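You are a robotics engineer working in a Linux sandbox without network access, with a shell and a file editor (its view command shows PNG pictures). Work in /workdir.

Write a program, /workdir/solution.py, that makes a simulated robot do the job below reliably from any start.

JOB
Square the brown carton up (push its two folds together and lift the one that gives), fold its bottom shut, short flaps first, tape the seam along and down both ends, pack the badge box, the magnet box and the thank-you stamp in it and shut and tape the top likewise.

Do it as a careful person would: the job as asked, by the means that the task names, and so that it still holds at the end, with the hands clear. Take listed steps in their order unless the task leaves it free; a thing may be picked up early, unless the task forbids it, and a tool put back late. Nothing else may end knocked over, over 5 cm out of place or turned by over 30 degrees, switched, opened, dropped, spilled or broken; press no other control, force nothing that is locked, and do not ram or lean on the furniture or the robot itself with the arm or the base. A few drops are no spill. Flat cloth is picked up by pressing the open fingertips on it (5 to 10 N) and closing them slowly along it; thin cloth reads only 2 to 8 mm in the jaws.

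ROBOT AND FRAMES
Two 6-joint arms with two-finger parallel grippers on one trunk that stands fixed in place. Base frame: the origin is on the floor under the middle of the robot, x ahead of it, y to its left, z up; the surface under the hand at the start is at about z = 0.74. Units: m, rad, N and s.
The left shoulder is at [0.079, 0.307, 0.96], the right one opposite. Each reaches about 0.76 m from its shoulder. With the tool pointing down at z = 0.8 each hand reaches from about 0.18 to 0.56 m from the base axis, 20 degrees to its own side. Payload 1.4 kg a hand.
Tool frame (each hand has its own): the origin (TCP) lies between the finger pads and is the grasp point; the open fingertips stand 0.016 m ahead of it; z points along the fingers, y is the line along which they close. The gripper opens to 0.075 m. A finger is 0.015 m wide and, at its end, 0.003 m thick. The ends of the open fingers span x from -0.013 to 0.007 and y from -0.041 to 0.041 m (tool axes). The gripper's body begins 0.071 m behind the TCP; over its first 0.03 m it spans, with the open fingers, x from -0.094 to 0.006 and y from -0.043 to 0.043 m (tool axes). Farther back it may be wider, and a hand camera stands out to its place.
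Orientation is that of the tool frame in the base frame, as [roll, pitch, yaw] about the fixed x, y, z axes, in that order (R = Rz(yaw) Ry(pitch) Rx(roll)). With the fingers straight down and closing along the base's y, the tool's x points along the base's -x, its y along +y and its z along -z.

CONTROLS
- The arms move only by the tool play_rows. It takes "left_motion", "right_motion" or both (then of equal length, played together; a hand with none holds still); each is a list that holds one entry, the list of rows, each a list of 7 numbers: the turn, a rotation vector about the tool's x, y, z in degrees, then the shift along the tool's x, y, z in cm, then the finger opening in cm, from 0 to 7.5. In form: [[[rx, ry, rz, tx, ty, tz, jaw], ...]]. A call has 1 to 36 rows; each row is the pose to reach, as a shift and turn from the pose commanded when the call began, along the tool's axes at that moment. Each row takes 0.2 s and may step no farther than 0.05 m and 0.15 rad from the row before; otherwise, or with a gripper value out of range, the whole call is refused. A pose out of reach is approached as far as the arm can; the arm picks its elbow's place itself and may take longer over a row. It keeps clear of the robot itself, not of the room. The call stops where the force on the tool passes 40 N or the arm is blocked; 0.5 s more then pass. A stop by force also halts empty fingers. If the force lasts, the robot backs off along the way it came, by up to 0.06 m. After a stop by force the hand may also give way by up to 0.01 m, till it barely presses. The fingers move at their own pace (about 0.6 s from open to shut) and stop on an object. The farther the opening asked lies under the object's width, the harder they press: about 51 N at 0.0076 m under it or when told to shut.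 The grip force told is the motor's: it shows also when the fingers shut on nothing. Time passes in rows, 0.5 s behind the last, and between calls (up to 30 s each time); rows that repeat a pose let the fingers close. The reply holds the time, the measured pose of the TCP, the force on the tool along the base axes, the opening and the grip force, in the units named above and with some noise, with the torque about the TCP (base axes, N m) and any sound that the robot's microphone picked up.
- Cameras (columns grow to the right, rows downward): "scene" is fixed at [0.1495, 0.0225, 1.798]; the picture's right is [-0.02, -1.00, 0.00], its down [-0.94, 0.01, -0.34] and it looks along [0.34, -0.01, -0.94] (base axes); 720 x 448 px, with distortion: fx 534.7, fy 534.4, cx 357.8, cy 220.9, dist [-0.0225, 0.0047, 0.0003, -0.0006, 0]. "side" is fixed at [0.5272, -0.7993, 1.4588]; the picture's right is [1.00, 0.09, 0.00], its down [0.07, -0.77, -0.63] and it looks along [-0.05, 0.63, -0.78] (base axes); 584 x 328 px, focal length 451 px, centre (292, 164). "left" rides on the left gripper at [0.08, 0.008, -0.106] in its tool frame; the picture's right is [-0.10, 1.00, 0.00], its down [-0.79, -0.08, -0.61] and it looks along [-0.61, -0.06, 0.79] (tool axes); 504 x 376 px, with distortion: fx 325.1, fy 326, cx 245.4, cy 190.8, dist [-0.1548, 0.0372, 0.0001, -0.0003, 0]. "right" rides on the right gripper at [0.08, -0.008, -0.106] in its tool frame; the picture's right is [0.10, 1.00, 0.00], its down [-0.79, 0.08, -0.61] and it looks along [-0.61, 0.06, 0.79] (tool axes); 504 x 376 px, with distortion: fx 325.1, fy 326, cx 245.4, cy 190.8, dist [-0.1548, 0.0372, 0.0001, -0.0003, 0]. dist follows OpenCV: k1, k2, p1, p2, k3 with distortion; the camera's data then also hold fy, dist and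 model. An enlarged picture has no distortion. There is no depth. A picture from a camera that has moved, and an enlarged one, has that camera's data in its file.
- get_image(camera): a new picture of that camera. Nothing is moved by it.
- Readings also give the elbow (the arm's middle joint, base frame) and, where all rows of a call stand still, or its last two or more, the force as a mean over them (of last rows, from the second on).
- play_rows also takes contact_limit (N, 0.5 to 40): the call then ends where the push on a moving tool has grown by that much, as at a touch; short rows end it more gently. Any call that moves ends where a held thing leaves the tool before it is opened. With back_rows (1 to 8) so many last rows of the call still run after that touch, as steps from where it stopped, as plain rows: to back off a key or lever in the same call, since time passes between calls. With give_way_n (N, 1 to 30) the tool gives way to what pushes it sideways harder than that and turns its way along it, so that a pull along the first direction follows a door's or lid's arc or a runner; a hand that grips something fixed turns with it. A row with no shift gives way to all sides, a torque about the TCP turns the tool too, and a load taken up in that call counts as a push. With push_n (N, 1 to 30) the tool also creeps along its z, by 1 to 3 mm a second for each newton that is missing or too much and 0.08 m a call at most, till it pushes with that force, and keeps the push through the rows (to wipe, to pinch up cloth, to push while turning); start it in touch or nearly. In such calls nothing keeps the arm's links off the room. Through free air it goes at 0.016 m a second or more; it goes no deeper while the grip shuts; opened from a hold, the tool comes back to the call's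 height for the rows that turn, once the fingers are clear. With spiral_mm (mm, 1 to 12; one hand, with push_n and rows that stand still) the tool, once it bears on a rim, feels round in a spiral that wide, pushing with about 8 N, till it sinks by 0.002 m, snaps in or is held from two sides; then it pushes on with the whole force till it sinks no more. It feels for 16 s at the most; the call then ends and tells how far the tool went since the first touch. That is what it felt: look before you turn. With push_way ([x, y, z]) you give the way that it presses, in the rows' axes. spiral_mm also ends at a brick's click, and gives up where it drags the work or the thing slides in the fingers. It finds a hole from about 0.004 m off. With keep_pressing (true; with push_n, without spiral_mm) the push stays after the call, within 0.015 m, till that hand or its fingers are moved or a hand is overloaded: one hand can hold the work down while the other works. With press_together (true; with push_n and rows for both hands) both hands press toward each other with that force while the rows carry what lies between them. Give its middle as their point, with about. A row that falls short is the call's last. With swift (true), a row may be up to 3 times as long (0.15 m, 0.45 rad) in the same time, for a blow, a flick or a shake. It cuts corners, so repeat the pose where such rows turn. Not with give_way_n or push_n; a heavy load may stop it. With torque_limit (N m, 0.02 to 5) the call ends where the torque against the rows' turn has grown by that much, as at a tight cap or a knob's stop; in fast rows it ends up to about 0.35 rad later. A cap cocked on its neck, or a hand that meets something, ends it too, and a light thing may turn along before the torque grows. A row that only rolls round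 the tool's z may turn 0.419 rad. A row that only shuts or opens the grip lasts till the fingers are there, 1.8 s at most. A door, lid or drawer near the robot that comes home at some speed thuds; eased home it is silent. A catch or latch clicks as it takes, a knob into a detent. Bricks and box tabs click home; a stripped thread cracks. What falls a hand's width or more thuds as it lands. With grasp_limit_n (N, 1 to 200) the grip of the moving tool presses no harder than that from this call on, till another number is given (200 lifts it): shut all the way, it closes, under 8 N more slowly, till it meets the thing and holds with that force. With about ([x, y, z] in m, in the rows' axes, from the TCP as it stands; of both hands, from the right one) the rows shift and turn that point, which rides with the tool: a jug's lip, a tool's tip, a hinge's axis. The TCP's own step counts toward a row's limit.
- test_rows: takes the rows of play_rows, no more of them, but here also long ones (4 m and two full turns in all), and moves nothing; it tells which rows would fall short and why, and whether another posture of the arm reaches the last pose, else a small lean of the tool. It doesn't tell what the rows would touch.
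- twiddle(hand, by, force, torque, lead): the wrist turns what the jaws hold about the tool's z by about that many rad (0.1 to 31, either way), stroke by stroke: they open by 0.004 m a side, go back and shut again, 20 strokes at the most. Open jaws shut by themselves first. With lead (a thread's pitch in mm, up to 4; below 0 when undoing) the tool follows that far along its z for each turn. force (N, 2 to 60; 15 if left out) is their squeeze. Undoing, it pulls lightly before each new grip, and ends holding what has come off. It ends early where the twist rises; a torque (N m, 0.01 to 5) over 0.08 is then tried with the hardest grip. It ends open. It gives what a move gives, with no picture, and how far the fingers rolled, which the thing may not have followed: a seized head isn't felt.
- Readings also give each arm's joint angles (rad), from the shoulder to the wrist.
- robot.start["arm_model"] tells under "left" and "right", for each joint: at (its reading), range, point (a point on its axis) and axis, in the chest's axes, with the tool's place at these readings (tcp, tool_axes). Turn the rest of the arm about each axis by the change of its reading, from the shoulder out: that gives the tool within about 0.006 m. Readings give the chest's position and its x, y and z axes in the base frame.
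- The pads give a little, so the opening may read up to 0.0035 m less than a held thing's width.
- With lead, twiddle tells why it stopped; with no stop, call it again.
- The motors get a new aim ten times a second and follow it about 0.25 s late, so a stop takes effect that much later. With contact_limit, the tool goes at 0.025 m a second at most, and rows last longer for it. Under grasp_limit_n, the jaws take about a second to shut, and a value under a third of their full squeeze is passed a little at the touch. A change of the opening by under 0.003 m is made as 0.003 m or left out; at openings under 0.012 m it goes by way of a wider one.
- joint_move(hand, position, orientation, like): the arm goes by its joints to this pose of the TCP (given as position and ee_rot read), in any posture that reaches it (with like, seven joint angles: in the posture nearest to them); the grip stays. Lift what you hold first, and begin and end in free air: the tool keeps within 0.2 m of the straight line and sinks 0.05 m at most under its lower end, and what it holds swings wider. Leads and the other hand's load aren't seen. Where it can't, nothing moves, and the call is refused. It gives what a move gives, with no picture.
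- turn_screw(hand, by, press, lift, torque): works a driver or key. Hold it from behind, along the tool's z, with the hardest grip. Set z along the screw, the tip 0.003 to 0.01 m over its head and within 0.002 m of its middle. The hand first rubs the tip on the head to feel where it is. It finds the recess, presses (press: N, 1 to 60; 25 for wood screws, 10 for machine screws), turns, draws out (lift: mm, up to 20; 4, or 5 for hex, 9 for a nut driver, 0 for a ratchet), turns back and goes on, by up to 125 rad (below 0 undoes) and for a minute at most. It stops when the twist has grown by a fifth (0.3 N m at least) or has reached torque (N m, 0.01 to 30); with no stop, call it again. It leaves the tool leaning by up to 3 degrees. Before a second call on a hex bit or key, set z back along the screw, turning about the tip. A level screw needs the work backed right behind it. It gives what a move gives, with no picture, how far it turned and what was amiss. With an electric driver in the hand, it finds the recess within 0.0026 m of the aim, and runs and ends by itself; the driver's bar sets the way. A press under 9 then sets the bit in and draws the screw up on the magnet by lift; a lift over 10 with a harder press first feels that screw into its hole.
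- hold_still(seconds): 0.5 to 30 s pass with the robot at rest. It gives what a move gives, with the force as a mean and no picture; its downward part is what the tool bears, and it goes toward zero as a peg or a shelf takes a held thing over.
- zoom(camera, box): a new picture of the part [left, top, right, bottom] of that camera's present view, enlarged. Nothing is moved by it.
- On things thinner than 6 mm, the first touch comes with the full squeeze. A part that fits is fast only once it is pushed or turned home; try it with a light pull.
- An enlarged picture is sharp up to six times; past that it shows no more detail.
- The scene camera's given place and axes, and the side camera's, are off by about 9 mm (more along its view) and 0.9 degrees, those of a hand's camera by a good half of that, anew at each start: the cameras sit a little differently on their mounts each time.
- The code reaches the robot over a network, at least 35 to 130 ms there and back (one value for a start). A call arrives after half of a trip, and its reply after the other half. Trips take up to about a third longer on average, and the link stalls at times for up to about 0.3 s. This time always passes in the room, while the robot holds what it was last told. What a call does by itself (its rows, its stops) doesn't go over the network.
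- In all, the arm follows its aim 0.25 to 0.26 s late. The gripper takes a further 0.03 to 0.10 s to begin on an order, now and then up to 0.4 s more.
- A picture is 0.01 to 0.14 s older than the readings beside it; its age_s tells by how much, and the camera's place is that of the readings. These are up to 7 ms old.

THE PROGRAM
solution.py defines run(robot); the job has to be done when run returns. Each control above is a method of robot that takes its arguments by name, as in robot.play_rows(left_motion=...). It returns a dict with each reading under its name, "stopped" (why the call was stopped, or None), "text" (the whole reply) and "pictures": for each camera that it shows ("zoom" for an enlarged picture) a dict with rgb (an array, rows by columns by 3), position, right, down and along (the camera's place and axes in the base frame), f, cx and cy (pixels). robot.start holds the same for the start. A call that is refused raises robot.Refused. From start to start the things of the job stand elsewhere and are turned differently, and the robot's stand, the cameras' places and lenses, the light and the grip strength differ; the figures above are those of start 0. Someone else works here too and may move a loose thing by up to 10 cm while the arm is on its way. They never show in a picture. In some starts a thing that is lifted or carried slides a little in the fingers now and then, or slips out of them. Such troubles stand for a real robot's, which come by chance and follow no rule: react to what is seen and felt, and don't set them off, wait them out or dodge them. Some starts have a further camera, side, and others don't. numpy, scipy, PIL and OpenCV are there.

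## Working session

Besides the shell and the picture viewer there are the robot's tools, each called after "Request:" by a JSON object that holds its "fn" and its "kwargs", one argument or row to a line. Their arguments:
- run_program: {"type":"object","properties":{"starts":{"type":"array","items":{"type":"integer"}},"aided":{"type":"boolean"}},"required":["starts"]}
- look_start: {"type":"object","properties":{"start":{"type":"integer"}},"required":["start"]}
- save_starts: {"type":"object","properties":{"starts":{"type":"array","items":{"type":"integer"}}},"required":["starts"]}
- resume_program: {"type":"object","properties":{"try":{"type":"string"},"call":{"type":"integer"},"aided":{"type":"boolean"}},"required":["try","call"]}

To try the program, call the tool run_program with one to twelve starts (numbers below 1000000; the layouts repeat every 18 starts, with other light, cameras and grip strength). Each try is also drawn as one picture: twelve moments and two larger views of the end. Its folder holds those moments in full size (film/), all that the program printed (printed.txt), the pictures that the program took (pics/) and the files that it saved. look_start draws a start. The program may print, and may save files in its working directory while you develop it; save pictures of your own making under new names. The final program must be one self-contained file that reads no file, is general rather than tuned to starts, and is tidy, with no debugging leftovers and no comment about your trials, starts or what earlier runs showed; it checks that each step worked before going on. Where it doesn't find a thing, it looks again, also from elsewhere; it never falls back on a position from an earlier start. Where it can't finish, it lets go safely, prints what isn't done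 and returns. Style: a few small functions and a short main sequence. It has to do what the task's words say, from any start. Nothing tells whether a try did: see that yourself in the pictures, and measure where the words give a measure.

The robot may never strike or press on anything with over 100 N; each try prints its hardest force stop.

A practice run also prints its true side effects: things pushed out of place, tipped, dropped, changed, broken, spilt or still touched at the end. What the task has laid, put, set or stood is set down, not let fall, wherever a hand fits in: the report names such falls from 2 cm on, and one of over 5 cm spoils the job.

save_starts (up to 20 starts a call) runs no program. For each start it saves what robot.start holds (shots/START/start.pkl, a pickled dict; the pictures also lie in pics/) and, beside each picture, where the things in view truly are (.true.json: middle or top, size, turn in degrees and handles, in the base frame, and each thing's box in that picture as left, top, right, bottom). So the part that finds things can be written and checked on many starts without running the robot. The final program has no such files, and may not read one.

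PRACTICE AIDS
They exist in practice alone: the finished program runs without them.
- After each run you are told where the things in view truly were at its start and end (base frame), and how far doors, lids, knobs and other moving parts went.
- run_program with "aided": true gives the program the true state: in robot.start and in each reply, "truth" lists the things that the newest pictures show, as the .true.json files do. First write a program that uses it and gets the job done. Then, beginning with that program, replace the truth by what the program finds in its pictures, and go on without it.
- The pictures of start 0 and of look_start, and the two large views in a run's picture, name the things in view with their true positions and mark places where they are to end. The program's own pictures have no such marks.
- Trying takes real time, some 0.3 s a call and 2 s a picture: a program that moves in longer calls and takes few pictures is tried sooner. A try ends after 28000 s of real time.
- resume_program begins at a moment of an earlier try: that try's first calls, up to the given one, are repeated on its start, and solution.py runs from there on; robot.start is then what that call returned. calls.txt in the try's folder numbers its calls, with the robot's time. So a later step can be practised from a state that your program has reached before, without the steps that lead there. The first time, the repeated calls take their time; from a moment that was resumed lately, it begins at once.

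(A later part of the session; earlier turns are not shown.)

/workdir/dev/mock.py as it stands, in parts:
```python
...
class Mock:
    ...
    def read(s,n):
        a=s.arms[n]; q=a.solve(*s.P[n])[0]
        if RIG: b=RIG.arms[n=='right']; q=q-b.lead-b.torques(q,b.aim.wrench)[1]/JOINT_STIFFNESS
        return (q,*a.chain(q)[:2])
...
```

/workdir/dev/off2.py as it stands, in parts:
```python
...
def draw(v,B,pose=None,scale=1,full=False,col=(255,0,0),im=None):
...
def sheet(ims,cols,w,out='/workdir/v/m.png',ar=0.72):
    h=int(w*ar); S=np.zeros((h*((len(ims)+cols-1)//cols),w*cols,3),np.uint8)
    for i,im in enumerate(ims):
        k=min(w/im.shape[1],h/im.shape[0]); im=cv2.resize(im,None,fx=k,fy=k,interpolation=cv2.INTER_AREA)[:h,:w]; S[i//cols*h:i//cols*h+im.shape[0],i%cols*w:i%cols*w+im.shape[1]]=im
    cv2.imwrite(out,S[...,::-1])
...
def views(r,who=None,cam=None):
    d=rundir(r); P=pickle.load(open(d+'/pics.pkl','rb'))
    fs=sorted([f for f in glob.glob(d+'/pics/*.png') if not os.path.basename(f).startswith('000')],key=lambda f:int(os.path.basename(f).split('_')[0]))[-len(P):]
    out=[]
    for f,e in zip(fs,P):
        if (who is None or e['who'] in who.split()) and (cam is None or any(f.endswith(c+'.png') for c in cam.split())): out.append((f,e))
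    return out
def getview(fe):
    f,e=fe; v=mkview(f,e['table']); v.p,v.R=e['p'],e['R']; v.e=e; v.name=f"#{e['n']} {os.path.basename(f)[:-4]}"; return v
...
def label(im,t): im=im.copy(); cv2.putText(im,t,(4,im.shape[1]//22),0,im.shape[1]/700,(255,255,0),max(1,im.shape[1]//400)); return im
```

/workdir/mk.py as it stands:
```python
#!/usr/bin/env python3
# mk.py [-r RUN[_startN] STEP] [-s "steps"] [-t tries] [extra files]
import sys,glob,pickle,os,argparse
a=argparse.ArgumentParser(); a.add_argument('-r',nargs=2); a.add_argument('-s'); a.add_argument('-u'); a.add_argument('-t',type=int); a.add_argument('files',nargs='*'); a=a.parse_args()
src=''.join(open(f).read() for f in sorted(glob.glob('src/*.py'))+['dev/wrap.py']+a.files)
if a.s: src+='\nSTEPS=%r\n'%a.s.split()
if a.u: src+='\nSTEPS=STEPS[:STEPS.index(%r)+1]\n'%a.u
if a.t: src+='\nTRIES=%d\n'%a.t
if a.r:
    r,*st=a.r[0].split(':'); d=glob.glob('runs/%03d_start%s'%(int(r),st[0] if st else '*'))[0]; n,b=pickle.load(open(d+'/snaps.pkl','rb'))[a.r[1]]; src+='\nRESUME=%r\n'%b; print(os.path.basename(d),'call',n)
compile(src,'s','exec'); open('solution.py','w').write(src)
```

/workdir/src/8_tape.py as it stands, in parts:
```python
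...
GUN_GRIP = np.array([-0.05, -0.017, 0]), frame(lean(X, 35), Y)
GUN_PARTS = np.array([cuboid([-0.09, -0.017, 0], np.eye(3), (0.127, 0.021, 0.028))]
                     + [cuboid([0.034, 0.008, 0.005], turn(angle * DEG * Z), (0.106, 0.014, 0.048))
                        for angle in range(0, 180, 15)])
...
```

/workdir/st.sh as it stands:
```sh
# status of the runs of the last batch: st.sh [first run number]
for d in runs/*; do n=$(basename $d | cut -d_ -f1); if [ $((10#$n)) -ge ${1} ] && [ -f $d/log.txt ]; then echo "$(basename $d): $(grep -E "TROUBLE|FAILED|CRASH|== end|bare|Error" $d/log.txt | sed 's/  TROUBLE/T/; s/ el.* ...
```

Request:
{"fn": "resume_program", "kwargs": {
  "try": "090_start4",
  "call": 108,
  "aided": true
}}

```text
start 4: the program ran to its end; ended at 306 s after 84 calls; force stops 0; side effects: none; picture: runs/093_start4/film.png
truly, at the start (base frame, m): brown carton middle [0.392, -0.045, 0.742], turned -72.0 degrees; badge box middle [0.528, 0.114, 0.755], turned -4.0 degrees; brown carton inside top [0.35, -0.058, 0.818], turned -72.0 degrees; magnet box middle [0.347, 0.152, 0.757], turned -2.0 degrees; thank-you stamp middle [0.393, 0.279, 0.752], turned 84.0 degrees; brown carton left wall middle [0.381, -0.011, 0.748], turned to 2.0 degrees (shut 90.0, open 0.0); brown carton left bottom flap middle [0.3, -0.037, 0.748], turned to 0.0 degrees (shut 90.0, open 0.0); brown carton left top flap middle [0.462, 0.015, 0.748], turned to 0.0 degrees (shut 90.0, open 0.0); brown carton front bottom flap middle [0.307, -0.072, 0.742], turned to 0.0 degrees (shut 90.0, open 0.0); brown carton front top flap middle [0.477, -0.018, 0.742], turned to 0.0 degrees (shut 90.0, open 0.0); brown carton back bottom flap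 middle [0.353, -0.215, 0.751], turned to 0.0 degrees (shut 90.0, open 0.0); brown carton right bottom flap middle [0.368, -0.247, 0.744], turned to -0.0 degrees (shut 90.0, open 0.0); brown carton back wall middle [0.438, -0.188, 0.751], turned to 178.0 degrees (shut 90.0, open 0.0); brown carton back top flap middle [0.522, -0.16, 0.751], turned to 0.0 degrees (shut 90.0, open 0.0); leaflet middle [0.705, -0.039, 0.873], turned -91.0 degrees; teal tape gun middle [0.397, -0.436, 0.769], turned 2.0 degrees
truly, at the end (base frame, m): brown carton middle [0.349, 0.037, 0.866], turned -163.0 degrees; badge box middle [0.487, 0.334, 0.755], turned 1.0 degrees; brown carton inside top [0.371, -0.036, 0.911], turned -163.0 degrees; magnet box middle [0.285, 0.327, 0.757], turned 0.0 degrees; thank-you stamp middle [0.391, 0.371, 0.752], turned 80.0 degrees; teal tape gun middle [0.397, -0.436, 0.769], turned 2.0 degrees; brown carton back bottom flap middle [0.379, -0.086, 0.944], turned to 45.8 degrees (shut 90.0, open 0.0); brown carton back wall middle [0.387, -0.112, 0.866], turned to 92.6 degrees (shut 90.0, open 0.0); brown carton right bottom flap middle [0.297, -0.06, 0.908], turned to 97.2 degrees (shut 90.0, open 0.0); brown carton right wall middle [0.261, -0.069, 0.866], turned to 87.4 degrees (shut 90.0, open 0.0); brown carton front bottom flap middle [0.357, 0.012, 0.945], turned to 43.4 degrees (shut 90.0, open 0.0); brown carton back top flap middle [0.387, -0.112, 0.778], turned to 0.3 degrees (shut 90.0, open 0.0); brown carton left bottom flap middle [0.438, -0.015, 0.907], turned to 98.6 degrees (shut 90.0, open 0.0)
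truly, parts that move: brown carton left wall turns from 90 (shut) to 0 (open) degrees: 2 at the start, 2 to 135 on the way, 87.4 at the end; brown carton left bottom flap turns from 90 (shut) to 0 (open) degrees: 0 at the start, 0 to 167.1 on the way, 98.6 at the end; brown carton left top flap turns from 90 (shut) to 0 (open) degrees: 0 at the start, 0 to 0 on the way, 0 at the end; brown carton front bottom flap turns from 90 (shut) to 0 (open) degrees: 0 at the start, 0 to 86.4 on the way, 43.4 at the end; brown carton front top flap turns from 90 (shut) to 0 (open) degrees: 0 at the start, -0.6 to 3.8 on the way, 2 at the end; brown carton back bottom flap turns from 90 (shut) to 0 (open) degrees: 0 at the start, -21 to 90.5 on the way, 45.8 at the end; brown carton right bottom flap turns from 90 (shut) to 0 (open) degrees: -0 at the start, -0 to 165.9 on the way, 97.2 at the end; brown carton back wall turns from 90 (shut) to 0 (open) degrees: 178 at the start, 45 to 178 on the way, 92.6 at the end
```

```bash
cd /workdir && grep -E "^==|^  " runs/093_start4/log.txt | cut -c1-150
```

```text
== square #108 138s 
  lying [393.  -74.8   4.3   2.9] 1.0 [0.28, 0.42, 0.42, 0.7, 1.0] true C[393 -74 746] el0 az-85 W2 B0/0/0/0 T0/0/0/0
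  flat [392.6 -74.8   4.2] err [0 0] -0.2
  level [-0.004 -0.001]
  span 0.36322086309010876
  span 18 0.3624120577296444 0.35519551197483734
  lying [396.7 -17.9   4.5  70.3] 0.89 [0.31, 0.75, 0.89, 0.89, 0.89, 0.89] true C[395 -17 814] el0 az-85 W70 B0/0/0/0 T0/0/0/0
  lying [392.7   9.8   5.2  85.3] 0.89 [0.04, 0.06, 0.57, 0.85, 0.86, 0.89] true C[392 7 818] el0 az-84 W89 B0/0/0/0 T0/0/0/0
== stand #132 195s C[392 7 818] el0 az-84 W89 B0/0/0/0 T0/0/0/0
  lying [392.6   9.3   5.4  85.9] 0.86 [0.06, 0.27, 0.48, 0.84, 0.86] true C[392 7 818] el0 az-84 W89 B0/0/0/0 T0/0/0/0
== fold_short_flaps #141 219s C[347 -28 866] el-90 az18 W88 B0/0/0/-5 T0/0/1/0
  box [348 -31] [18 87 1 0 1 1 -4] 0.75 0.9 true C[347 -28 866] el-90 az18 W88 B0/0/0/-5 T0/0/1/0
  box [349 -33] [20 87 -3 102 95 0 -4] 0.68 0.9 true C[348 -30 866] el-90 az20 W87 B107/108/0/-5 T0/0/0/1
  light [0.601 0.181] [0.726 0.702]
== fold_long_flaps #157 247s C[348 -30 866] el-90 az20 W87 B107/108/0/-5 T0/0/0/1
  box [349 -33] [20 87 -2 102 95 0 -4] 0.67 0.9 true C[348 -30 866] el-90 az20 W87 B107/108/0/-5 T0/0/0/1
  box [358 -36] [17 86 0 98 95 -1 -3] 0.72 0.9 true C[357 -31 866] el-90 az17 W87 B105/105/0/-5 T0/0/0/1
  long 12 0.35 61 24 66
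  long 36 0.3 56 38 57
  long 50 0.3 59 50 54
  long 62 0.3 64 61 54
  long 73 0.32 68 73 57
  long 85 0.31 71 86 58
  long 92 0.3 72 93 57
  box [357 -41] [16 88 -1 95 95 46 -4] 0.76 0.92 true C[357 -39 866] el-90 az17 W88 B99/97/44/-5 T0/0/0/1
  long 12 0.35 61 21 64
  long 33 0.3 58 34 57
  long 46 0.3 60 41 51
  long 53 0.38 67 51 52
  long 63 0.41 73 65 54
  long 77 0.37 78 83 58
  long 92 0.3 79 94 59
  box [356 -37] [16 87 0 95 95 47 48] 0.78 0.91 true C[356 -35 866] el-90 az16 W87 B99/97/43/46 T0/0/2/0
== end #192 306s C[356 -35 866] el-90 az16 W87 B99/97/43/46 T0/0/2/0
```

```bash
cd /workdir && ./mk.py
```

```text
(no output)
```

Request:
{"fn": "run_program", "kwargs": {
  "starts": [0,2,3,17,6,7],
  "aided": true
}}

```text
start 0: the program ran to its end; ended at 1233 s after 760 calls; force stops 0; side effects: none; picture: runs/094_start0/film.png
truly, at the start (base frame, m): badge box middle [0.318, 0.043, 0.755], turned 7.0 degrees; brown carton inside top [0.403, -0.206, 0.818], turned -91.0 degrees; magnet box middle [0.606, -0.003, 0.757], turned 60.0 degrees; thank-you stamp middle [0.43, -0.009, 0.752], turned -129.0 degrees; brown carton back bottom flap middle [0.356, -0.356, 0.751], turned to 0.0 degrees (shut 90.0, open 0.0); brown carton front bottom flap middle [0.358, -0.206, 0.742], turned to 0.0 degrees (shut 90.0, open 0.0); brown carton right bottom flap middle [0.36, -0.391, 0.744], turned to -0.0 degrees (shut 90.0, open 0.0); brown carton back wall middle [0.445, -0.357, 0.751], turned to 178.0 degrees (shut 90.0, open 0.0); brown carton left bottom flap middle [0.363, -0.171, 0.748], turned to 0.0 degrees (shut 90.0, open 0.0); brown carton right wall middle [0.445, -0.392, 0.744], turned to 2.0 degrees (shut 90.0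, open 0.0); brown carton left wall middle [0.448, -0.172, 0.748], turned to 2.0 degrees (shut 90.0, open 0.0); brown carton back top flap middle [0.534, -0.358, 0.751], turned to 0.0 degrees (shut 90.0, open 0.0); brown carton front top flap middle [0.536, -0.208, 0.742], turned to 0.0 degrees (shut 90.0, open 0.0); brown carton left top flap middle [0.533, -0.173, 0.748], turned to 0.0 degrees (shut 90.0, open 0.0); teal tape gun middle [0.487, -0.532, 0.769], turned -9.0 degrees
truly, at the end (base frame, m): brown carton middle [0.346, 0.028, 0.792], turned 19.0 degrees; magnet box middle [0.39, -0.07, 0.763], turned 20.0 degrees; thank-you stamp middle [0.367, -0.016, 0.788], turned -161.0 degrees; teal tape gun middle [0.45, -0.534, 0.769], turned -9.0 degrees; brown carton left top flap middle [0.303, -0.066, 0.834], turned to 97.8 degrees (shut 90.0, open 0.0); brown carton back top flap middle [0.389, -0.079, 0.843], turned to 90.5 degrees (shut 90.0, open 0.0); brown carton back wall middle [0.401, -0.115, 0.792], turned to 92.6 degrees (shut 90.0, open 0.0); brown carton left wall middle [0.267, -0.08, 0.792], turned to 87.4 degrees (shut 90.0, open 0.0); brown carton front top flap middle [0.358, -0.008, 0.843], turned to 90.5 degrees (shut 90.0, open 0.0); brown carton left bottom flap middle [0.303, -0.066, 0.749], turned to 94.8 degrees (shut 90.0, open 0.0)
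truly, parts that move: brown carton back bottom flap turns from 90 (shut) to 0 (open) degrees: 0 at the start, -21.8 to 90.6 on the way, 90 at the end; brown carton front bottom flap turns from 90 (shut) to 0 (open) degrees: 0 at the start, -1.5 to 90.5 on the way, 90 at the end; brown carton right bottom flap turns from 90 (shut) to 0 (open) degrees: -0 at the start, -0 to 172 on the way, 89.7 at the end; brown carton back wall turns from 90 (shut) to 0 (open) degrees: 178 at the start, 45 to 178 on the way, 92.6 at the end; brown carton left bottom flap turns from 90 (shut) to 0 (open) degrees: 0 at the start, 0 to 167 on the way, 94.8 at the end; brown carton right wall turns from 90 (shut) to 0 (open) degrees: 2 at the start, 2 to 135 on the way, 87.4 at the end; brown carton left wall turns from 90 (shut) to 0 (open) degrees: 2 at the start, 2 to 135 on the way, 87.4 at the end; brown carton back top flap turns from 90 (shut) to 0 (open) degrees: 0 at the start, -1 to 90.5 on the way, 90.5 at the end
clear_table: stopped in row 5 (left hand): the held thing left the tool; the commanded pose is now the measured one
tape: the tape has a gap
tape: the roller does not follow the carton

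start 2: the program ran to its end; ended at 1110 s after 685 calls; force stops 0; side effects: none; picture: runs/094_start2/film.png
truly, at the start (base frame, m): brown carton middle [0.365, -0.061, 0.742], turned -92.0 degrees; badge box middle [0.228, 0.263, 0.755], turned -136.0 degrees; brown carton inside top [0.321, -0.06, 0.818], turned -92.0 degrees; magnet box middle [0.398, 0.148, 0.757], turned -85.0 degrees; thank-you stamp middle [0.436, 0.236, 0.752], turned -2.0 degrees; brown carton left bottom flap middle [0.282, -0.023, 0.748], turned to 0.0 degrees (shut 90.0, open 0.0); brown carton front bottom flap middle [0.276, -0.058, 0.742], turned to 0.0 degrees (shut 90.0, open 0.0); brown carton left wall middle [0.366, -0.026, 0.748], turned to 2.0 degrees (shut 90.0, open 0.0); brown carton back bottom flap middle [0.271, -0.208, 0.751], turned to 0.0 degrees (shut 90.0, open 0.0); brown carton back wall middle [0.359, -0.211, 0.751], turned to 178.0 degrees (shut 90.0, open 0.0); brown carton left top flap middle [0.451, -0.029, 0.748], turned to 0.0 degrees (shut 90.0, open 0.0); brown carton front top flap middle [0.454, -0.065, 0.742], turned to 0.0 degrees (shut 90.0, open 0.0); brown carton right bottom flap middle [0.273, -0.243, 0.744], turned to -0.0 degrees (shut 90.0, open 0.0); brown carton right wall middle [0.358, -0.246, 0.744], turned to 2.0 degrees (shut 90.0, open 0.0); brown carton back top flap middle [0.448, -0.215, 0.751], turned to 0.0 degrees (shut 90.0, open 0.0); leaflet middle [0.718, -0.132, 0.873], turned -77.0 degrees
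truly, at the end (base frame, m): brown carton middle [0.398, -0.017, 0.792], turned -29.0 degrees; badge box middle [0.385, -0.065, 0.761], turned 154.0 degrees; brown carton inside top [0.361, -0.085, 0.748], turned -29.0 degrees; magnet box middle [0.356, -0.119, 0.763], turned -28.0 degrees; thank-you stamp middle [0.383, -0.066, 0.788], turned -30.0 degrees; brown carton back top flap middle [0.342, -0.132, 0.871], turned to 42.6 degrees (shut 90.0, open 0.0); teal tape gun middle [0.422, -0.505, 0.769], turned 13.0 degrees; brown carton back wall middle [0.329, -0.155, 0.792], turned to 92.4 degrees (shut 90.0, open 0.0); brown carton right top flap middle [0.428, -0.123, 0.834], turned to 98.1 degrees (shut 90.0, open 0.0); brown carton front top flap middle [0.383, -0.044, 0.866], turned to 53.4 degrees (shut 90.0, open 0.0); brown carton left top flap middle [0.3, -0.049, 0.834], turned to 97.0 degrees (shut 90.0, open 0.0); brown carton right wall middle [0.462, -0.14, 0.792], turned to 87.6 degrees (shut 90.0, open 0.0); brown carton back bottom flap middle [0.348, -0.121, 0.742], turned to 90.0 degrees (shut 90.0, open 0.0); brown carton right bottom flap middle [0.428, -0.123, 0.745], turned to 89.7 degrees (shut 90.0, open 0.0); brown carton left wall middle [0.266, -0.033, 0.792], turned to 87.6 degrees (shut 90.0, open 0.0)
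truly, parts that move: brown carton left bottom flap turns from 90 (shut) to 0 (open) degrees: 0 at the start, 0 to 167.6 on the way, 94.2 at the end; brown carton front bottom flap turns from 90 (shut) to 0 (open) degrees: 0 at the start, -1.5 to 90.5 on the way, 90 at the end; brown carton left wall turns from 90 (shut) to 0 (open) degrees: 2 at the start, 2 to 135 on the way, 87.6 at the end; brown carton back bottom flap turns from 90 (shut) to 0 (open) degrees: 0 at the start, -22 to 90.5 on the way, 90 at the end; brown carton back wall turns from 90 (shut) to 0 (open) degrees: 178 at the start, 45 to 178 on the way, 92.4 at the end; brown carton left top flap turns from 90 (shut) to 0 (open) degrees: 0 at the start, 0 to 168.2 on the way, 97 at the end; brown carton front top flap turns from 90 (shut) to 0 (open) degrees: 0 at the start, -1.1 to 90.6 on the way, 53.4 at the end; brown carton right bottom flap turns from 90 (shut) to 0 (open) degrees: -0 at the start, -0 to 167.3 on the way, 89.7 at the end
tape: the long flaps do not go down
tape: the tape has a gap
tape: left hand out of reach, approached as far as the arm can
tape: the carton has moved
tape: right hand out of reach, approached as far as the arm can
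tape: right hand out of reach, approached as far as the arm can

start 3: the program ran to its end; ended at 991 s after 621 calls; force stops 0; side effects: none; picture: runs/094_start3/film.png
truly, at the start (base frame, m): badge box middle [0.222, -0.019, 0.755], turned 176.0 degrees; brown carton inside top [0.354, -0.199, 0.818], turned -87.0 degrees; magnet box middle [0.536, -0.042, 0.757], turned -45.0 degrees; thank-you stamp middle [0.417, 0.077, 0.752], turned -50.0 degrees; brown carton front bottom flap middle [0.309, -0.202, 0.742], turned to 0.0 degrees (shut 90.0, open 0.0); brown carton back bottom flap middle [0.318, -0.351, 0.751], turned to 0.0 degrees (shut 90.0, open 0.0); brown carton left bottom flap middle [0.311, -0.166, 0.748], turned to 0.0 degrees (shut 90.0, open 0.0); brown carton back wall middle [0.407, -0.346, 0.751], turned to 178.0 degrees (shut 90.0, open 0.0); brown carton right bottom flap middle [0.324, -0.386, 0.744], turned to -0.0 degrees (shut 90.0, open 0.0); brown carton left wall middle [0.396, -0.161, 0.748], turned to 2.0 degrees (shut 90.0, open 0.0); brown carton right wall middle [0.409, -0.381, 0.744], turned to 2.0 degrees (shut 90.0, open 0.0); brown carton front top flap middle [0.487, -0.191, 0.742], turned to 0.0 degrees (shut 90.0, open 0.0); brown carton back top flap middle [0.496, -0.341, 0.751], turned to 0.0 degrees (shut 90.0, open 0.0); brown carton left top flap middle [0.481, -0.156, 0.748], turned to 0.0 degrees (shut 90.0, open 0.0); brown carton right top flap middle [0.494, -0.376, 0.744], turned to -0.0 degrees (shut 90.0, open 0.0); teal tape gun middle [0.329, -0.584, 0.769], turned 15.0 degrees
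truly, at the end (base frame, m): brown carton middle [0.352, 0.024, 0.792], turned 18.0 degrees; badge box middle [0.375, -0.024, 0.76], turned -162.0 degrees; brown carton inside top [0.376, -0.05, 0.748], turned 18.0 degrees; magnet box middle [0.397, -0.079, 0.763], turned 20.0 degrees; thank-you stamp middle [0.376, -0.022, 0.788], turned 18.0 degrees; teal tape gun middle [0.291, -0.595, 0.769], turned 13.0 degrees; brown carton left top flap middle [0.308, -0.07, 0.835], turned to 96.0 degrees (shut 90.0, open 0.0); brown carton back top flap middle [0.394, -0.084, 0.843], turned to 90.5 degrees (shut 90.0, open 0.0); brown carton back wall middle [0.405, -0.121, 0.792], turned to 92.6 degrees (shut 90.0, open 0.0); brown carton left wall middle [0.272, -0.083, 0.792], turned to 87.4 degrees (shut 90.0, open 0.0); leaflet middle [0.642, -0.381, 0.873], turned -87.0 degrees; brown carton front top flap middle [0.364, -0.013, 0.843], turned to 90.5 degrees (shut 90.0, open 0.0); brown carton left bottom flap middle [0.308, -0.069, 0.747], turned to 92.7 degrees (shut 90.0, open 0.0)
truly, parts that move: brown carton front bottom flap turns from 90 (shut) to 0 (open) degrees: 0 at the start, -0.1 to 90.5 on the way, 90 at the end; brown carton back bottom flap turns from 90 (shut) to 0 (open) degrees: 0 at the start, -20.3 to 90.5 on the way, 90 at the end; brown carton left bottom flap turns from 90 (shut) to 0 (open) degrees: 0 at the start, 0 to 166.6 on the way, 92.7 at the end; brown carton back wall turns from 90 (shut) to 0 (open) degrees: 178 at the start, 45 to 178 on the way, 92.6 at the end; brown carton right bottom flap turns from 90 (shut) to 0 (open) degrees: -0 at the start, -0 to 165.6 on the way, 89.7 at the end; brown carton left wall turns from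 90 (shut) to 0 (open) degrees: 2 at the start, 2 to 135 on the way, 87.4 at the end; brown carton right wall turns from 90 (shut) to 0 (open) degrees: 2 at the start, 2 to 135 on the way, 87.4 at the end; brown carton front top flap turns from 90 (shut) to 0 (open) degrees: 0 at the start, -1.4 to 90.5 on the way, 90.5 at the end
tape: the tape has a gap

start 17: the program ran to its end; ended at 542 s after 358 calls; force stops 0; side effects: none; picture: runs/094_start17/film.png
truly, at the start (base frame, m): badge box middle [0.206, 0.041, 0.755], turned -30.0 degrees; brown carton inside top [0.273, -0.254, 0.818], turned -11.0 degrees; magnet box middle [0.327, 0.009, 0.757], turned 89.0 degrees; thank-you stamp middle [0.327, 0.112, 0.752], turned 128.0 degrees; brown carton left top flap middle [0.263, -0.12, 0.748], turned to 0.0 degrees (shut 90.0, open 0.0); brown carton front top flap middle [0.298, -0.123, 0.742], turned to 0.0 degrees (shut 90.0, open 0.0); brown carton left bottom flap middle [0.231, -0.287, 0.748], turned to 0.0 degrees (shut 90.0, open 0.0); brown carton front bottom flap middle [0.265, -0.298, 0.742], turned to 0.0 degrees (shut 90.0, open 0.0); brown carton left wall middle [0.247, -0.204, 0.748], turned to 2.0 degrees (shut 90.0, open 0.0); brown carton back bottom flap middle [0.412, -0.326, 0.751], turned to 0.0 degrees (shut 90.0, open 0.0); brown carton back top flap middle [0.446, -0.151, 0.751], turned to 0.0 degrees (shut 90.0, open 0.0); brown carton back wall middle [0.429, -0.238, 0.751], turned to 178.0 degrees (shut 90.0, open 0.0); brown carton right bottom flap middle [0.447, -0.328, 0.744], turned to -0.0 degrees (shut 90.0, open 0.0); teal tape gun middle [0.433, -0.545, 0.769], turned -8.0 degrees; leaflet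 middle [0.68, -0.115, 0.873], turned -94.0 degrees
truly, at the end (base frame, m): brown carton middle [0.348, 0.04, 0.866], turned -161.0 degrees; badge box middle [0.411, 0.33, 0.755], turned 1.0 degrees; brown carton inside top [0.373, -0.033, 0.911], turned -161.0 degrees; magnet box middle [0.511, 0.334, 0.757], turned -179.0 degrees; thank-you stamp middle [0.285, 0.33, 0.752], turned 156.0 degrees; teal tape gun middle [0.247, -0.371, 0.789], turned 39.0 degrees; brown carton back wall middle [0.391, -0.108, 0.866], turned to 92.6 degrees (shut 90.0, open 0.0); brown carton back bottom flap middle [0.379, -0.071, 0.917], turned to 90.5 degrees (shut 90.0, open 0.0); brown carton right bottom flap middle [0.3, -0.059, 0.909], turned to 96.3 degrees (shut 90.0, open 0.0); brown carton right wall middle [0.264, -0.069, 0.866], turned to 87.4 degrees (shut 90.0, open 0.0); brown carton back top flap middle [0.391, -0.107, 0.778], turned to 0.3 degrees (shut 90.0, open 0.0); brown carton front bottom flap middle [0.36, 0.004, 0.917], turned to 90.5 degrees (shut 90.0, open 0.0); brown carton right top flap middle [0.264, -0.069, 0.782], turned to -0.0 degrees (shut 90.0, open 0.0); brown carton left bottom flap middle [0.439, -0.009, 0.907], turned to 99.0 degrees (shut 90.0, open 0.0)
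truly, parts that move: brown carton left top flap turns from 90 (shut) to 0 (open) degrees: 0 at the start, 0 to 0.4 on the way, 0.3 at the end; brown carton front top flap turns from 90 (shut) to 0 (open) degrees: 0 at the start, -1 to 3.5 on the way, 0.8 at the end; brown carton left bottom flap turns from 90 (shut) to 0 (open) degrees: 0 at the start, 0 to 167.6 on the way, 99 at the end; brown carton front bottom flap turns from 90 (shut) to 0 (open) degrees: 0 at the start, 0 to 90.6 on the way, 90.5 at the end; brown carton left wall turns from 90 (shut) to 0 (open) degrees: 2 at the start, 2 to 135 on the way, 87.4 at the end; brown carton back bottom flap turns from 90 (shut) to 0 (open) degrees: 0 at the start, -21.7 to 90.5 on the way, 90.5 at the end; brown carton back top flap turns from 90 (shut) to 0 (open) degrees: 0 at the start, -0.5 to 4.6 on the way, 0.3 at the end; brown carton back wall turns from 90 (shut) to 0 (open) degrees: 178 at the start, 45 to 178 on the way, 92.6 at the end
clear_table: stopped in row 9 (left hand): the held thing left the tool; the commanded pose is now the measured one
clear_table: left hand out of reach, approached as far as the arm can
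tape: the roller does not follow the carton
tape: stopped in row 6 (right hand): the held thing left the tool; the commanded pose is now the measured one
tape: the tape gun is nowhere to be seen
tape: the tape gun is nowhere to be seen

start 6: the program ran to its end; ended at 1311 s after 838 calls; force stops 0; side effects: none; picture: runs/094_start6/film.png
truly, at the start (base frame, m): brown carton middle [0.393, -0.212, 0.742], turned -94.0 degrees; badge box middle [0.285, 0.066, 0.755], turned 67.0 degrees; brown carton inside top [0.348, -0.209, 0.818], turned -94.0 degrees; magnet box middle [0.387, 0.064, 0.757], turned 105.0 degrees; thank-you stamp middle [0.496, 0.074, 0.752], turned -113.0 degrees; brown carton back bottom flap middle [0.294, -0.355, 0.751], turned to 0.0 degrees (shut 90.0, open 0.0); brown carton back wall middle [0.383, -0.361, 0.751], turned to 178.0 degrees (shut 90.0, open 0.0); brown carton front bottom flap middle [0.304, -0.206, 0.742], turned to 0.0 degrees (shut 90.0, open 0.0); brown carton left bottom flap middle [0.31, -0.171, 0.748], turned to 0.0 degrees (shut 90.0, open 0.0); brown carton left wall middle [0.395, -0.177, 0.748], turned to 2.0 degrees (shut 90.0, open 0.0); brown carton back top flap middle [0.471, -0.367, 0.751], turned to 0.0 degrees (shut 90.0, open 0.0); brown carton front top flap middle [0.481, -0.218, 0.742], turned to 0.0 degrees (shut 90.0, open 0.0); brown carton left top flap middle [0.48, -0.182, 0.748], turned to 0.0 degrees (shut 90.0, open 0.0); teal tape gun middle [0.404, -0.586, 0.769], turned 10.0 degrees; leaflet middle [0.749, -0.25, 0.873], turned -90.0 degrees
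truly, at the end (base frame, m): brown carton middle [0.352, 0.065, 0.792], turned 17.0 degrees; brown carton inside top [0.375, -0.009, 0.748], turned 17.0 degrees; magnet box middle [0.399, -0.035, 0.763], turned -163.0 degrees; thank-you stamp middle [0.375, 0.022, 0.788], turned -162.0 degrees; teal tape gun middle [0.362, -0.606, 0.769], turned 8.0 degrees; brown carton back top flap middle [0.395, -0.052, 0.867], turned to 50.7 degrees (shut 90.0, open 0.0); brown carton front top flap middle [0.361, 0.035, 0.866], turned to 53.5 degrees (shut 90.0, open 0.0); brown carton left top flap middle [0.307, -0.028, 0.835], turned to 96.0 degrees (shut 90.0, open 0.0); brown carton back wall middle [0.404, -0.08, 0.792], turned to 92.6 degrees (shut 90.0, open 0.0); brown carton left wall middle [0.271, -0.041, 0.792], turned to 87.4 degrees (shut 90.0, open 0.0)
truly, parts that move: brown carton back bottom flap turns from 90 (shut) to 0 (open) degrees: 0 at the start, -22.1 to 90.4 on the way, 90 at the end; brown carton back wall turns from 90 (shut) to 0 (open) degrees: 178 at the start, 45 to 178 on the way, 92.6 at the end; brown carton front bottom flap turns from 90 (shut) to 0 (open) degrees: 0 at the start, 0 to 90.4 on the way, 90 at the end; brown carton left bottom flap turns from 90 (shut) to 0 (open) degrees: 0 at the start, 0 to 164 on the way, 89.7 at the end; brown carton left wall turns from 90 (shut) to 0 (open) degrees: 2 at the start, 2 to 135 on the way, 87.4 at the end; brown carton back top flap turns from 90 (shut) to 0 (open) degrees: 0 at the start, -0.8 to 87.5 on the way, 50.7 at the end; brown carton front top flap turns from 90 (shut) to 0 (open) degrees: 0 at the start, -1.3 to 90.7 on the way, 53.5 at the end; brown carton left top flap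 turns from 90 (shut) to 0 (open) degrees: 0 at the start, 0 to 167.8 on the way, 96 at the end
tape: the tape has a gap
tape: the tape has a gap
tape: the roller does not follow the carton
tape: stopped in row 10 (right hand): the held thing left the tool; the commanded pose is now the measured one
tape: the tape has a gap

start 7: the program ran to its end; ended at 482 s after 321 calls; force stops 0; side effects: none; picture: runs/094_start7/film.png
truly, at the start (base frame, m): brown carton middle [0.508, -0.085, 0.742], turned -108.0 degrees; badge box middle [0.475, 0.119, 0.755], turned -116.0 degrees; brown carton inside top [0.466, -0.071, 0.818], turned -108.0 degrees; magnet box middle [0.32, 0.097, 0.757], turned 96.0 degrees; thank-you stamp middle [0.527, 0.254, 0.752], turned -36.0 degrees; brown carton back bottom flap middle [0.377, -0.2, 0.751], turned to 0.0 degrees (shut 90.0, open 0.0); brown carton front bottom flap middle [0.424, -0.057, 0.742], turned to 0.0 degrees (shut 90.0, open 0.0); brown carton left bottom flap middle [0.439, -0.025, 0.748], turned to 0.0 degrees (shut 90.0, open 0.0); brown carton back wall middle [0.462, -0.227, 0.751], turned to 178.0 degrees (shut 90.0, open 0.0); brown carton left wall middle [0.519, -0.052, 0.748], turned to 2.0 degrees (shut 90.0, open 0.0); brown carton back top flap middle [0.546, -0.255, 0.751], turned to 0.0 degrees (shut 90.0, open 0.0); brown carton front top flap middle [0.593, -0.112, 0.742], turned to 0.0 degrees (shut 90.0, open 0.0); brown carton left top flap middle [0.6, -0.078, 0.748], turned to 0.0 degrees (shut 90.0, open 0.0)
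truly, at the end (base frame, m): brown carton middle [0.337, 0.034, 0.866], turned -163.0 degrees; badge box middle [0.485, 0.324, 0.755], turned -180.0 degrees; brown carton inside top [0.36, -0.039, 0.911], turned -163.0 degrees; magnet box middle [0.281, 0.32, 0.757], turned 152.0 degrees; thank-you stamp middle [0.382, 0.322, 0.752], turned 1.0 degrees; brown carton back wall middle [0.377, -0.115, 0.866], turned to 92.6 degrees (shut 90.0, open 0.0); brown carton back bottom flap middle [0.365, -0.078, 0.917], turned to 90.4 degrees (shut 90.0, open 0.0); teal tape gun middle [0.398, -0.531, 0.769], turned 25.0 degrees; brown carton right bottom flap middle [0.287, -0.064, 0.911], turned to 93.4 degrees (shut 90.0, open 0.0); brown carton right wall middle [0.25, -0.074, 0.866], turned to 87.4 degrees (shut 90.0, open 0.0); brown carton back top flap middle [0.376, -0.114, 0.778], turned to 1.2 degrees (shut 90.0, open 0.0); brown carton front bottom flap middle [0.348, -0.002, 0.917], turned to 90.4 degrees (shut 90.0, open 0.0); brown carton left bottom flap middle [0.427, -0.017, 0.91], turned to 94.7 degrees (shut 90.0, open 0.0)
truly, parts that move: brown carton back bottom flap turns from 90 (shut) to 0 (open) degrees: 0 at the start, -21.8 to 90.4 on the way, 90.4 at the end; brown carton front bottom flap turns from 90 (shut) to 0 (open) degrees: 0 at the start, -0.5 to 90.5 on the way, 90.4 at the end; brown carton left bottom flap turns from 90 (shut) to 0 (open) degrees: 0 at the start, 0 to 165.6 on the way, 94.7 at the end; brown carton back wall turns from 90 (shut) to 0 (open) degrees: 178 at the start, 45 to 178 on the way, 92.6 at the end; brown carton left wall turns from 90 (shut) to 0 (open) degrees: 2 at the start, 2 to 135 on the way, 87.4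 at the end; brown carton back top flap turns from 90 (shut) to 0 (open) degrees: 0 at the start, -0.8 to 4.7 on the way, 1.2 at the end; brown carton front top flap turns from 90 (shut) to 0 (open) degrees: 0 at the start, -0.8 to 3.1 on the way, 1.3 at the end; brown carton left top flap turns from 90 (shut) to 0 (open) degrees: 0 at the start, 0 to 0 on the way, -0 at the end
clear_table: stopped in row 10 (left hand): the held thing left the tool; the commanded pose is now the measured one
turn_over: the carton does not stand as it should
turn_over: the carton does not stand as it should
turn_over: the carton does not stand as it should
turn_over: the carton does not stand as it should
```

```bash
cd /workdir && for s in 0 2 3 6 7 17; do echo "--- $s"; grep -E "^== tape|item tape|held|bare|TROUBLE" runs/094_start$s/log.txt | grep -v "^#" | cut -c1-110; done
```

```text
--- 0
  TROUBLE clear_table stopped in row 5 (left hand): the held thing left the tool; the commanded pose is now th
== tape #201 331s C[358 -30 866] el-90 az16 W87 B98/101/45/46 T0/0/2/-1
  item tape gun [488 -527] err [-6 0] 0
  held [14.1  0.3  3.9  0.2  0.9  0.1] 0.57 0.88
  bare [0. 0. 0.]
== tape2 #424 705s C[384 -35 792] el90 az18 W87 B95/90/90/90 T97/96/44/46
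  item tape gun [475 -532] err [-7 0] 1
  held [17.   0.3  3.3  0.2  0.8  0. ] 0.56 0.88
  bare [0.138 0.    0.   ]
  TROUBLE tape the tape has a gap
  item tape gun [463 -531] err [-5 0] 1
  held [12.4  0.2  2.1  0.2  0.5  0. ] 0.56 0.87
  TROUBLE tape the roller does not follow the carton
  item tape gun [452 -535] err [-7 0] 0
  held [15.4  0.4  4.9  0.2  0.6  0.1] 0.55 0.86
  bare [0. 0. 0.]
--- 2
== tape #179 285s C[361 -28 866] el-90 az17 W88 B98/98/46/46 T0/0/2/0
  item tape gun [451 -496] err [-7 -4] 0
  TROUBLE tape the long flaps do not go down
  item tape gun [451 -494] err [-8 -4] 0
  held [16.1  0.6  4.   0.1  2.2  0.2] 0.56 0.95
  bare [0.    0.    0.022]
  TROUBLE tape the tape has a gap
  item tape gun [436 -501] err [-6 -3] 0
  held [14.6  0.6  3.8  0.1  2.2  0.2] 0.55 0.95
  bare [0. 0. 0.]
== tape2 #565 915s C[373 -36 792] el90 az20 W87 B94/90/90/90 T97/98/44/45
  item tape gun [424 -503] err [-5 -3] 0
  held [12.5  0.7  5.2  0.2  2.5  0.2] 0.57 0.96
  TROUBLE tape left hand out of reach, approached as far as the arm can
  item tape gun [411 -510] err [-5 -3] 0
  TROUBLE tape the carton has moved
  TROUBLE tape right hand out of reach, approached as far as the arm can
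  TROUBLE tape right hand out of reach, approached as far as the arm can
--- 3
== tape #189 299s C[351 -33 866] el-90 az18 W87 B98/98/46/45 T0/0/1/1
  item tape gun [320 -583] err [-5 -2] 0
  held [ 9.   0.1 -4.4 -0.   2.3  0.1] 0.55 0.9
  bare [0.   0.   0.03]
  TROUBLE tape the tape has a gap
  item tape gun [307 -584] err [-4 -1] 1
  held [ 8.5  0.1 -4.4 -0.   2.7  0. ] 0.55 0.91
  bare [0. 0. 0.]
== tape2 #532 849s C[376 -46 792] el90 az17 W87 B93/90/90/90 T96/97/42/43
  item tape gun [295 -588] err [-4 -1] 0
  held [ 7.6  0.1 -4.4 -0.1  2.3  0.1] 0.55 0.91
  bare [0. 0. 0.]
--- 6
== tape #175 280s C[352 -30 866] el-90 az18 W87 B93/93/43/45 T0/0/2/1
  item tape gun [399 -583] err [-1 1] 1
  held [12.5  0.4  2.8  0.5  1.4  0.1] 0.58 0.87
  bare [0.   0.   0.02]
  TROUBLE tape the tape has a gap
  item tape gun [387 -586] err [-1 1] 1
  held [9.8 0.5 3.7 0.5 2.2 0.1] 0.64 0.93
  bare [0.    0.    0.002]
== tape2 #507 807s C[384 -40 792] el90 az20 W88 B90/90/90/90 T96/97/44/43
  item tape gun [374 -592] err [-2 0] 1
  held [10.8  0.2  1.8  0.1  5.8  0. ] 0.56 0.9
  bare [0.206 0.034 0.036]
  TROUBLE tape the tape has a gap
  item tape gun [371 -597] err [-2 0] 1
  held [12.1  0.3  2.8  0.2  1.2  0. ] 0.54 0.87
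  TROUBLE tape the roller does not follow the carton
  item tape gun [361 -599] err [-1 1] 1
  TROUBLE tape stopped in row 10 (right hand): the held thing left the tool; the commanded pose is now the mea
  item tape gun [349 -634] err [-2 0] 2
  item tape gun [348 -637] err [-4 -2] 0
  held [16.9  0.3  2.6  0.2  1.1  0. ] 0.54 0.89
  bare [0.14  0.036 0.   ]
  TROUBLE tape the tape has a gap
--- 7
  TROUBLE clear_table stopped in row 10 (left hand): the held thing left the tool; the commanded pose is now t
== tape #198 309s C[358 -37 866] el-90 az18 W87 B95/93/45/44 T0/0/2/0
  item tape gun [407 -529] err [1 -4] 1
  held [ 5.5  0.2 -0.1  0.3  2.   0.1] 0.64 0.99
  bare [0. 0. 0.]
  TROUBLE turn_over the carton does not stand as it should
  TROUBLE turn_over the carton does not stand as it should
  TROUBLE turn_over the carton does not stand as it should
  TROUBLE turn_over the carton does not stand as it should
--- 17
  TROUBLE clear_table stopped in row 9 (left hand): the held thing left the tool; the commanded pose is now th
  TROUBLE clear_table left hand out of reach, approached as far as the arm can
== tape #212 329s C[359 -37 866] el-90 az18 W87 B99/96/46/46 T0/0/2/0
  item tape gun [414 -547] err [-4 2] 0
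  held [31.   0.9  8.3  0.2 -1.2  0.1] 0.5 0.88
  TROUBLE tape the roller does not follow the carton
  item tape gun [392 -551] err [-2 2] 1
  item tape gun [392 -552] err [-2 2] 1
  TROUBLE tape stopped in row 6 (right hand): the held thing left the tool; the commanded pose is now the meas
  item tape gun None
  TROUBLE tape the tape gun is nowhere to be seen
  TROUBLE tape the tape gun is nowhere to be seen
```

```bash
cd /workdir && for s in 0 2 3 6 7 17; do echo "--- $s"; awk '/^  held/{print; n=0} /^  gun/{n++; if(n==1||n==30) print}' runs/094_start$s/log.txt | sed 's/  gun .* in hand/     resid/; s/ al .*//' | cut -c1-110; done 2>&1 | head -60
cat > /tmp/c.py <<'E'
exec(open('dev/off2.py').read())
ims=[]
for st in (0,3,17):
    f=views(f'94:{st}','measure')[0]; v=getview(f); e=f[1]
    p,R=e['arms'][1]; gp,gR=-GUN_GRIP[0]@GUN_GRIP[1],GUN_GRIP[1].T
    B=p+(gp+GUN_PARTS@gR.T)@R.T
    ims.append(label(draw(v,B,scale=1),str(st)))
sheet(ims,3,520,ar=0.9)
E
python3 /tmp/c.py
```

```text
--- 0
  held [14.1  0.3  3.9  0.2  0.9  0.1] 0.57 0.88
     resid [-8 1 0] [-0.7 -0.5  1. ] roller true [78 -7 14] read [80 -2 6]
     resid [-7 0 -1] [ 0.5 -0.6  0.9] roller true [9 -4 14] read [12 0 13]
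  held [17.   0.3  3.3  0.2  0.8  0. ] 0.56 0.88
     resid [-8 2 1] [-0.6 -0.4  0.8] roller true [86 0 22] read [87 4 11]
     resid [-6 0 -2] [ 0.7 -0.6  0.6] roller true [-30 -1 13] read [-27 1 13]
  held [12.4  0.2  2.1  0.2  0.5  0. ] 0.56 0.87
     resid [-9 1 -1] [ 0.7 -0.3  1.2] roller true [85 6 27] read [85 8 15]
     resid [-8 1 -2] [-0.1 -0.2  1.1] roller true [84 5 28] read [98 6 14]
  held [15.4  0.4  4.9  0.2  0.6  0.1] 0.55 0.86
     resid [-8 2 1] [ 0.8 -0.5  0.8] roller true [86 -2 22] read [86 2 11]
     resid [-5 -1 -1] [-0.6 -0.4  0.4] roller true [67 -5 13] read [70 -2 14]
--- 2
  held [16.1  0.6  4.   0.1  2.2  0.2] 0.56 0.95
     resid [-11 1 -1] [-1.7 -2.4 -1.1] roller true [72 -10 14] read [80 -1 4]
     resid [-9 0 -1] [-1.5 -1.8 -0. ] roller true [101 -11 14] read [101 -4 11]
  held [14.6  0.6  3.8  0.1  2.2  0.2] 0.55 0.95
     resid [-11 1 -2] [-2.  -2.1 -0.6] roller true [71 -6 14] read [78 1 3]
     resid [-9 1 -1] [ 0.4 -1.9 -0.3] roller true [64 -10 14] read [69 -4 13]
  held [12.5  0.7  5.2  0.2  2.5  0.2] 0.57 0.96
     resid [-12 1 -4] [-1.  -2.  -0.6] roller true [73 5 27] read [81 10 14]
     resid [-9 0 -1] [-0.3 -1.9 -0.6] roller true [62 -10 14] read [89 -5 1]
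--- 3
  held [ 9.   0.1 -4.4 -0.   2.3  0.1] 0.55 0.9
     resid [-10 -5 -1] [-0.2 -0.7  0.9] roller true [78 -5 14] read [85 -2 6]
     resid [-9 -5 -2] [ 0.4 -0.8  0.3] roller true [-34 -4 13] read [-27 -2 13]
  held [ 8.5  0.1 -4.4 -0.   2.7  0. ] 0.55 0.91
     resid [-10 -4 0] [-1.1 -1.2  0.7] roller true [75 -7 14] read [82 -1 6]
     resid [-9 -5 -2] [ 0.  -1.1  0.2] roller true [-15 -3 14] read [-6 2 13]
  held [ 7.6  0.1 -4.4 -0.1  2.3  0.1] 0.55 0.91
     resid [-10 -3 -1] [ 0.6 -1.   1.2] roller true [74 -3 14] read [79 0 3]
     resid [-7 -3 -1] [-0.2 -1.1  0.4] roller true [-11 -2 13] read [-4 2 14]
--- 6
  held [12.5  0.4  2.8  0.5  1.4  0.1] 0.58 0.87
     resid [-11 2 -2] [-1.4 -1.5 -0.4] roller true [75 -5 14] read [80 0 3]
     resid [-12 1 -4] [-0.3 -1.1  0. ] roller true [-37 -1 14] read [-31 0 12]
  held [9.8 0.5 3.7 0.5 2.2 0.1] 0.64 0.93
     resid [-10 1 -3] [-0.8 -1.9 -0.8] roller true [74 -4 14] read [80 1 5]
     resid [-9 1 -2] [-0.6 -1.9 -0.4] roller true [41 -3 14] read [46 3 14]
  held [10.8  0.2  1.8  0.1  5.8  0. ] 0.56 0.9
     resid [-11 3 -3] [ 0.8 -1.  -0.2] roller true [74 0 17] read [77 -1 4]
     resid [-9 3 -4] [ 0.6 -0.6 -0.1] roller true [-20 3 13] read [-17 2 12]
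  held [12.1  0.3  2.8  0.2  1.2  0. ] 0.54 0.87
     resid [-13 3 -3] [-0.1 -1.   0.3] roller true [78 2 22] read [81 3 7]
     resid [-11 3 -4] [ 0.2 -0.3  0.2] roller true [-56 2 14] read [-53 0 12]
  held [16.9  0.3  2.6  0.2  1.1  0. ] 0.54 0.89
     resid [-13 3 -4] [-0.8 -0.7  0. ] roller true [75 3 19] read [79 2 4]
     resid [-11 3 -4] [ 0.2 -0.6 -0.2] roller true [-20 3 13] read [-16 2 12]
--- 7
  held [ 5.5  0.2 -0.1  0.3  2.   0.1] 0.64 0.99
     resid [-4 3 5] [-0.7 -2.   0.2] roller true [82 -13 14] read [84 0 9]
     resid [-5 2 3] [-0.8 -1.4 -0.4] roller true [-95 -11 13] read [-92 -2 12]
--- 17
  held [31.   0.9  8.3  0.2 -1.2  0.1] 0.5 0.88
     resid [-27 -2 -2] [-0.6  1.2  0.8] roller true [68 0 20] read [77 -5 -4]
     resid [-25 -2 -4] [0.2 0.4 0.3] roller true [42 8 13] read [53 4 13]
```

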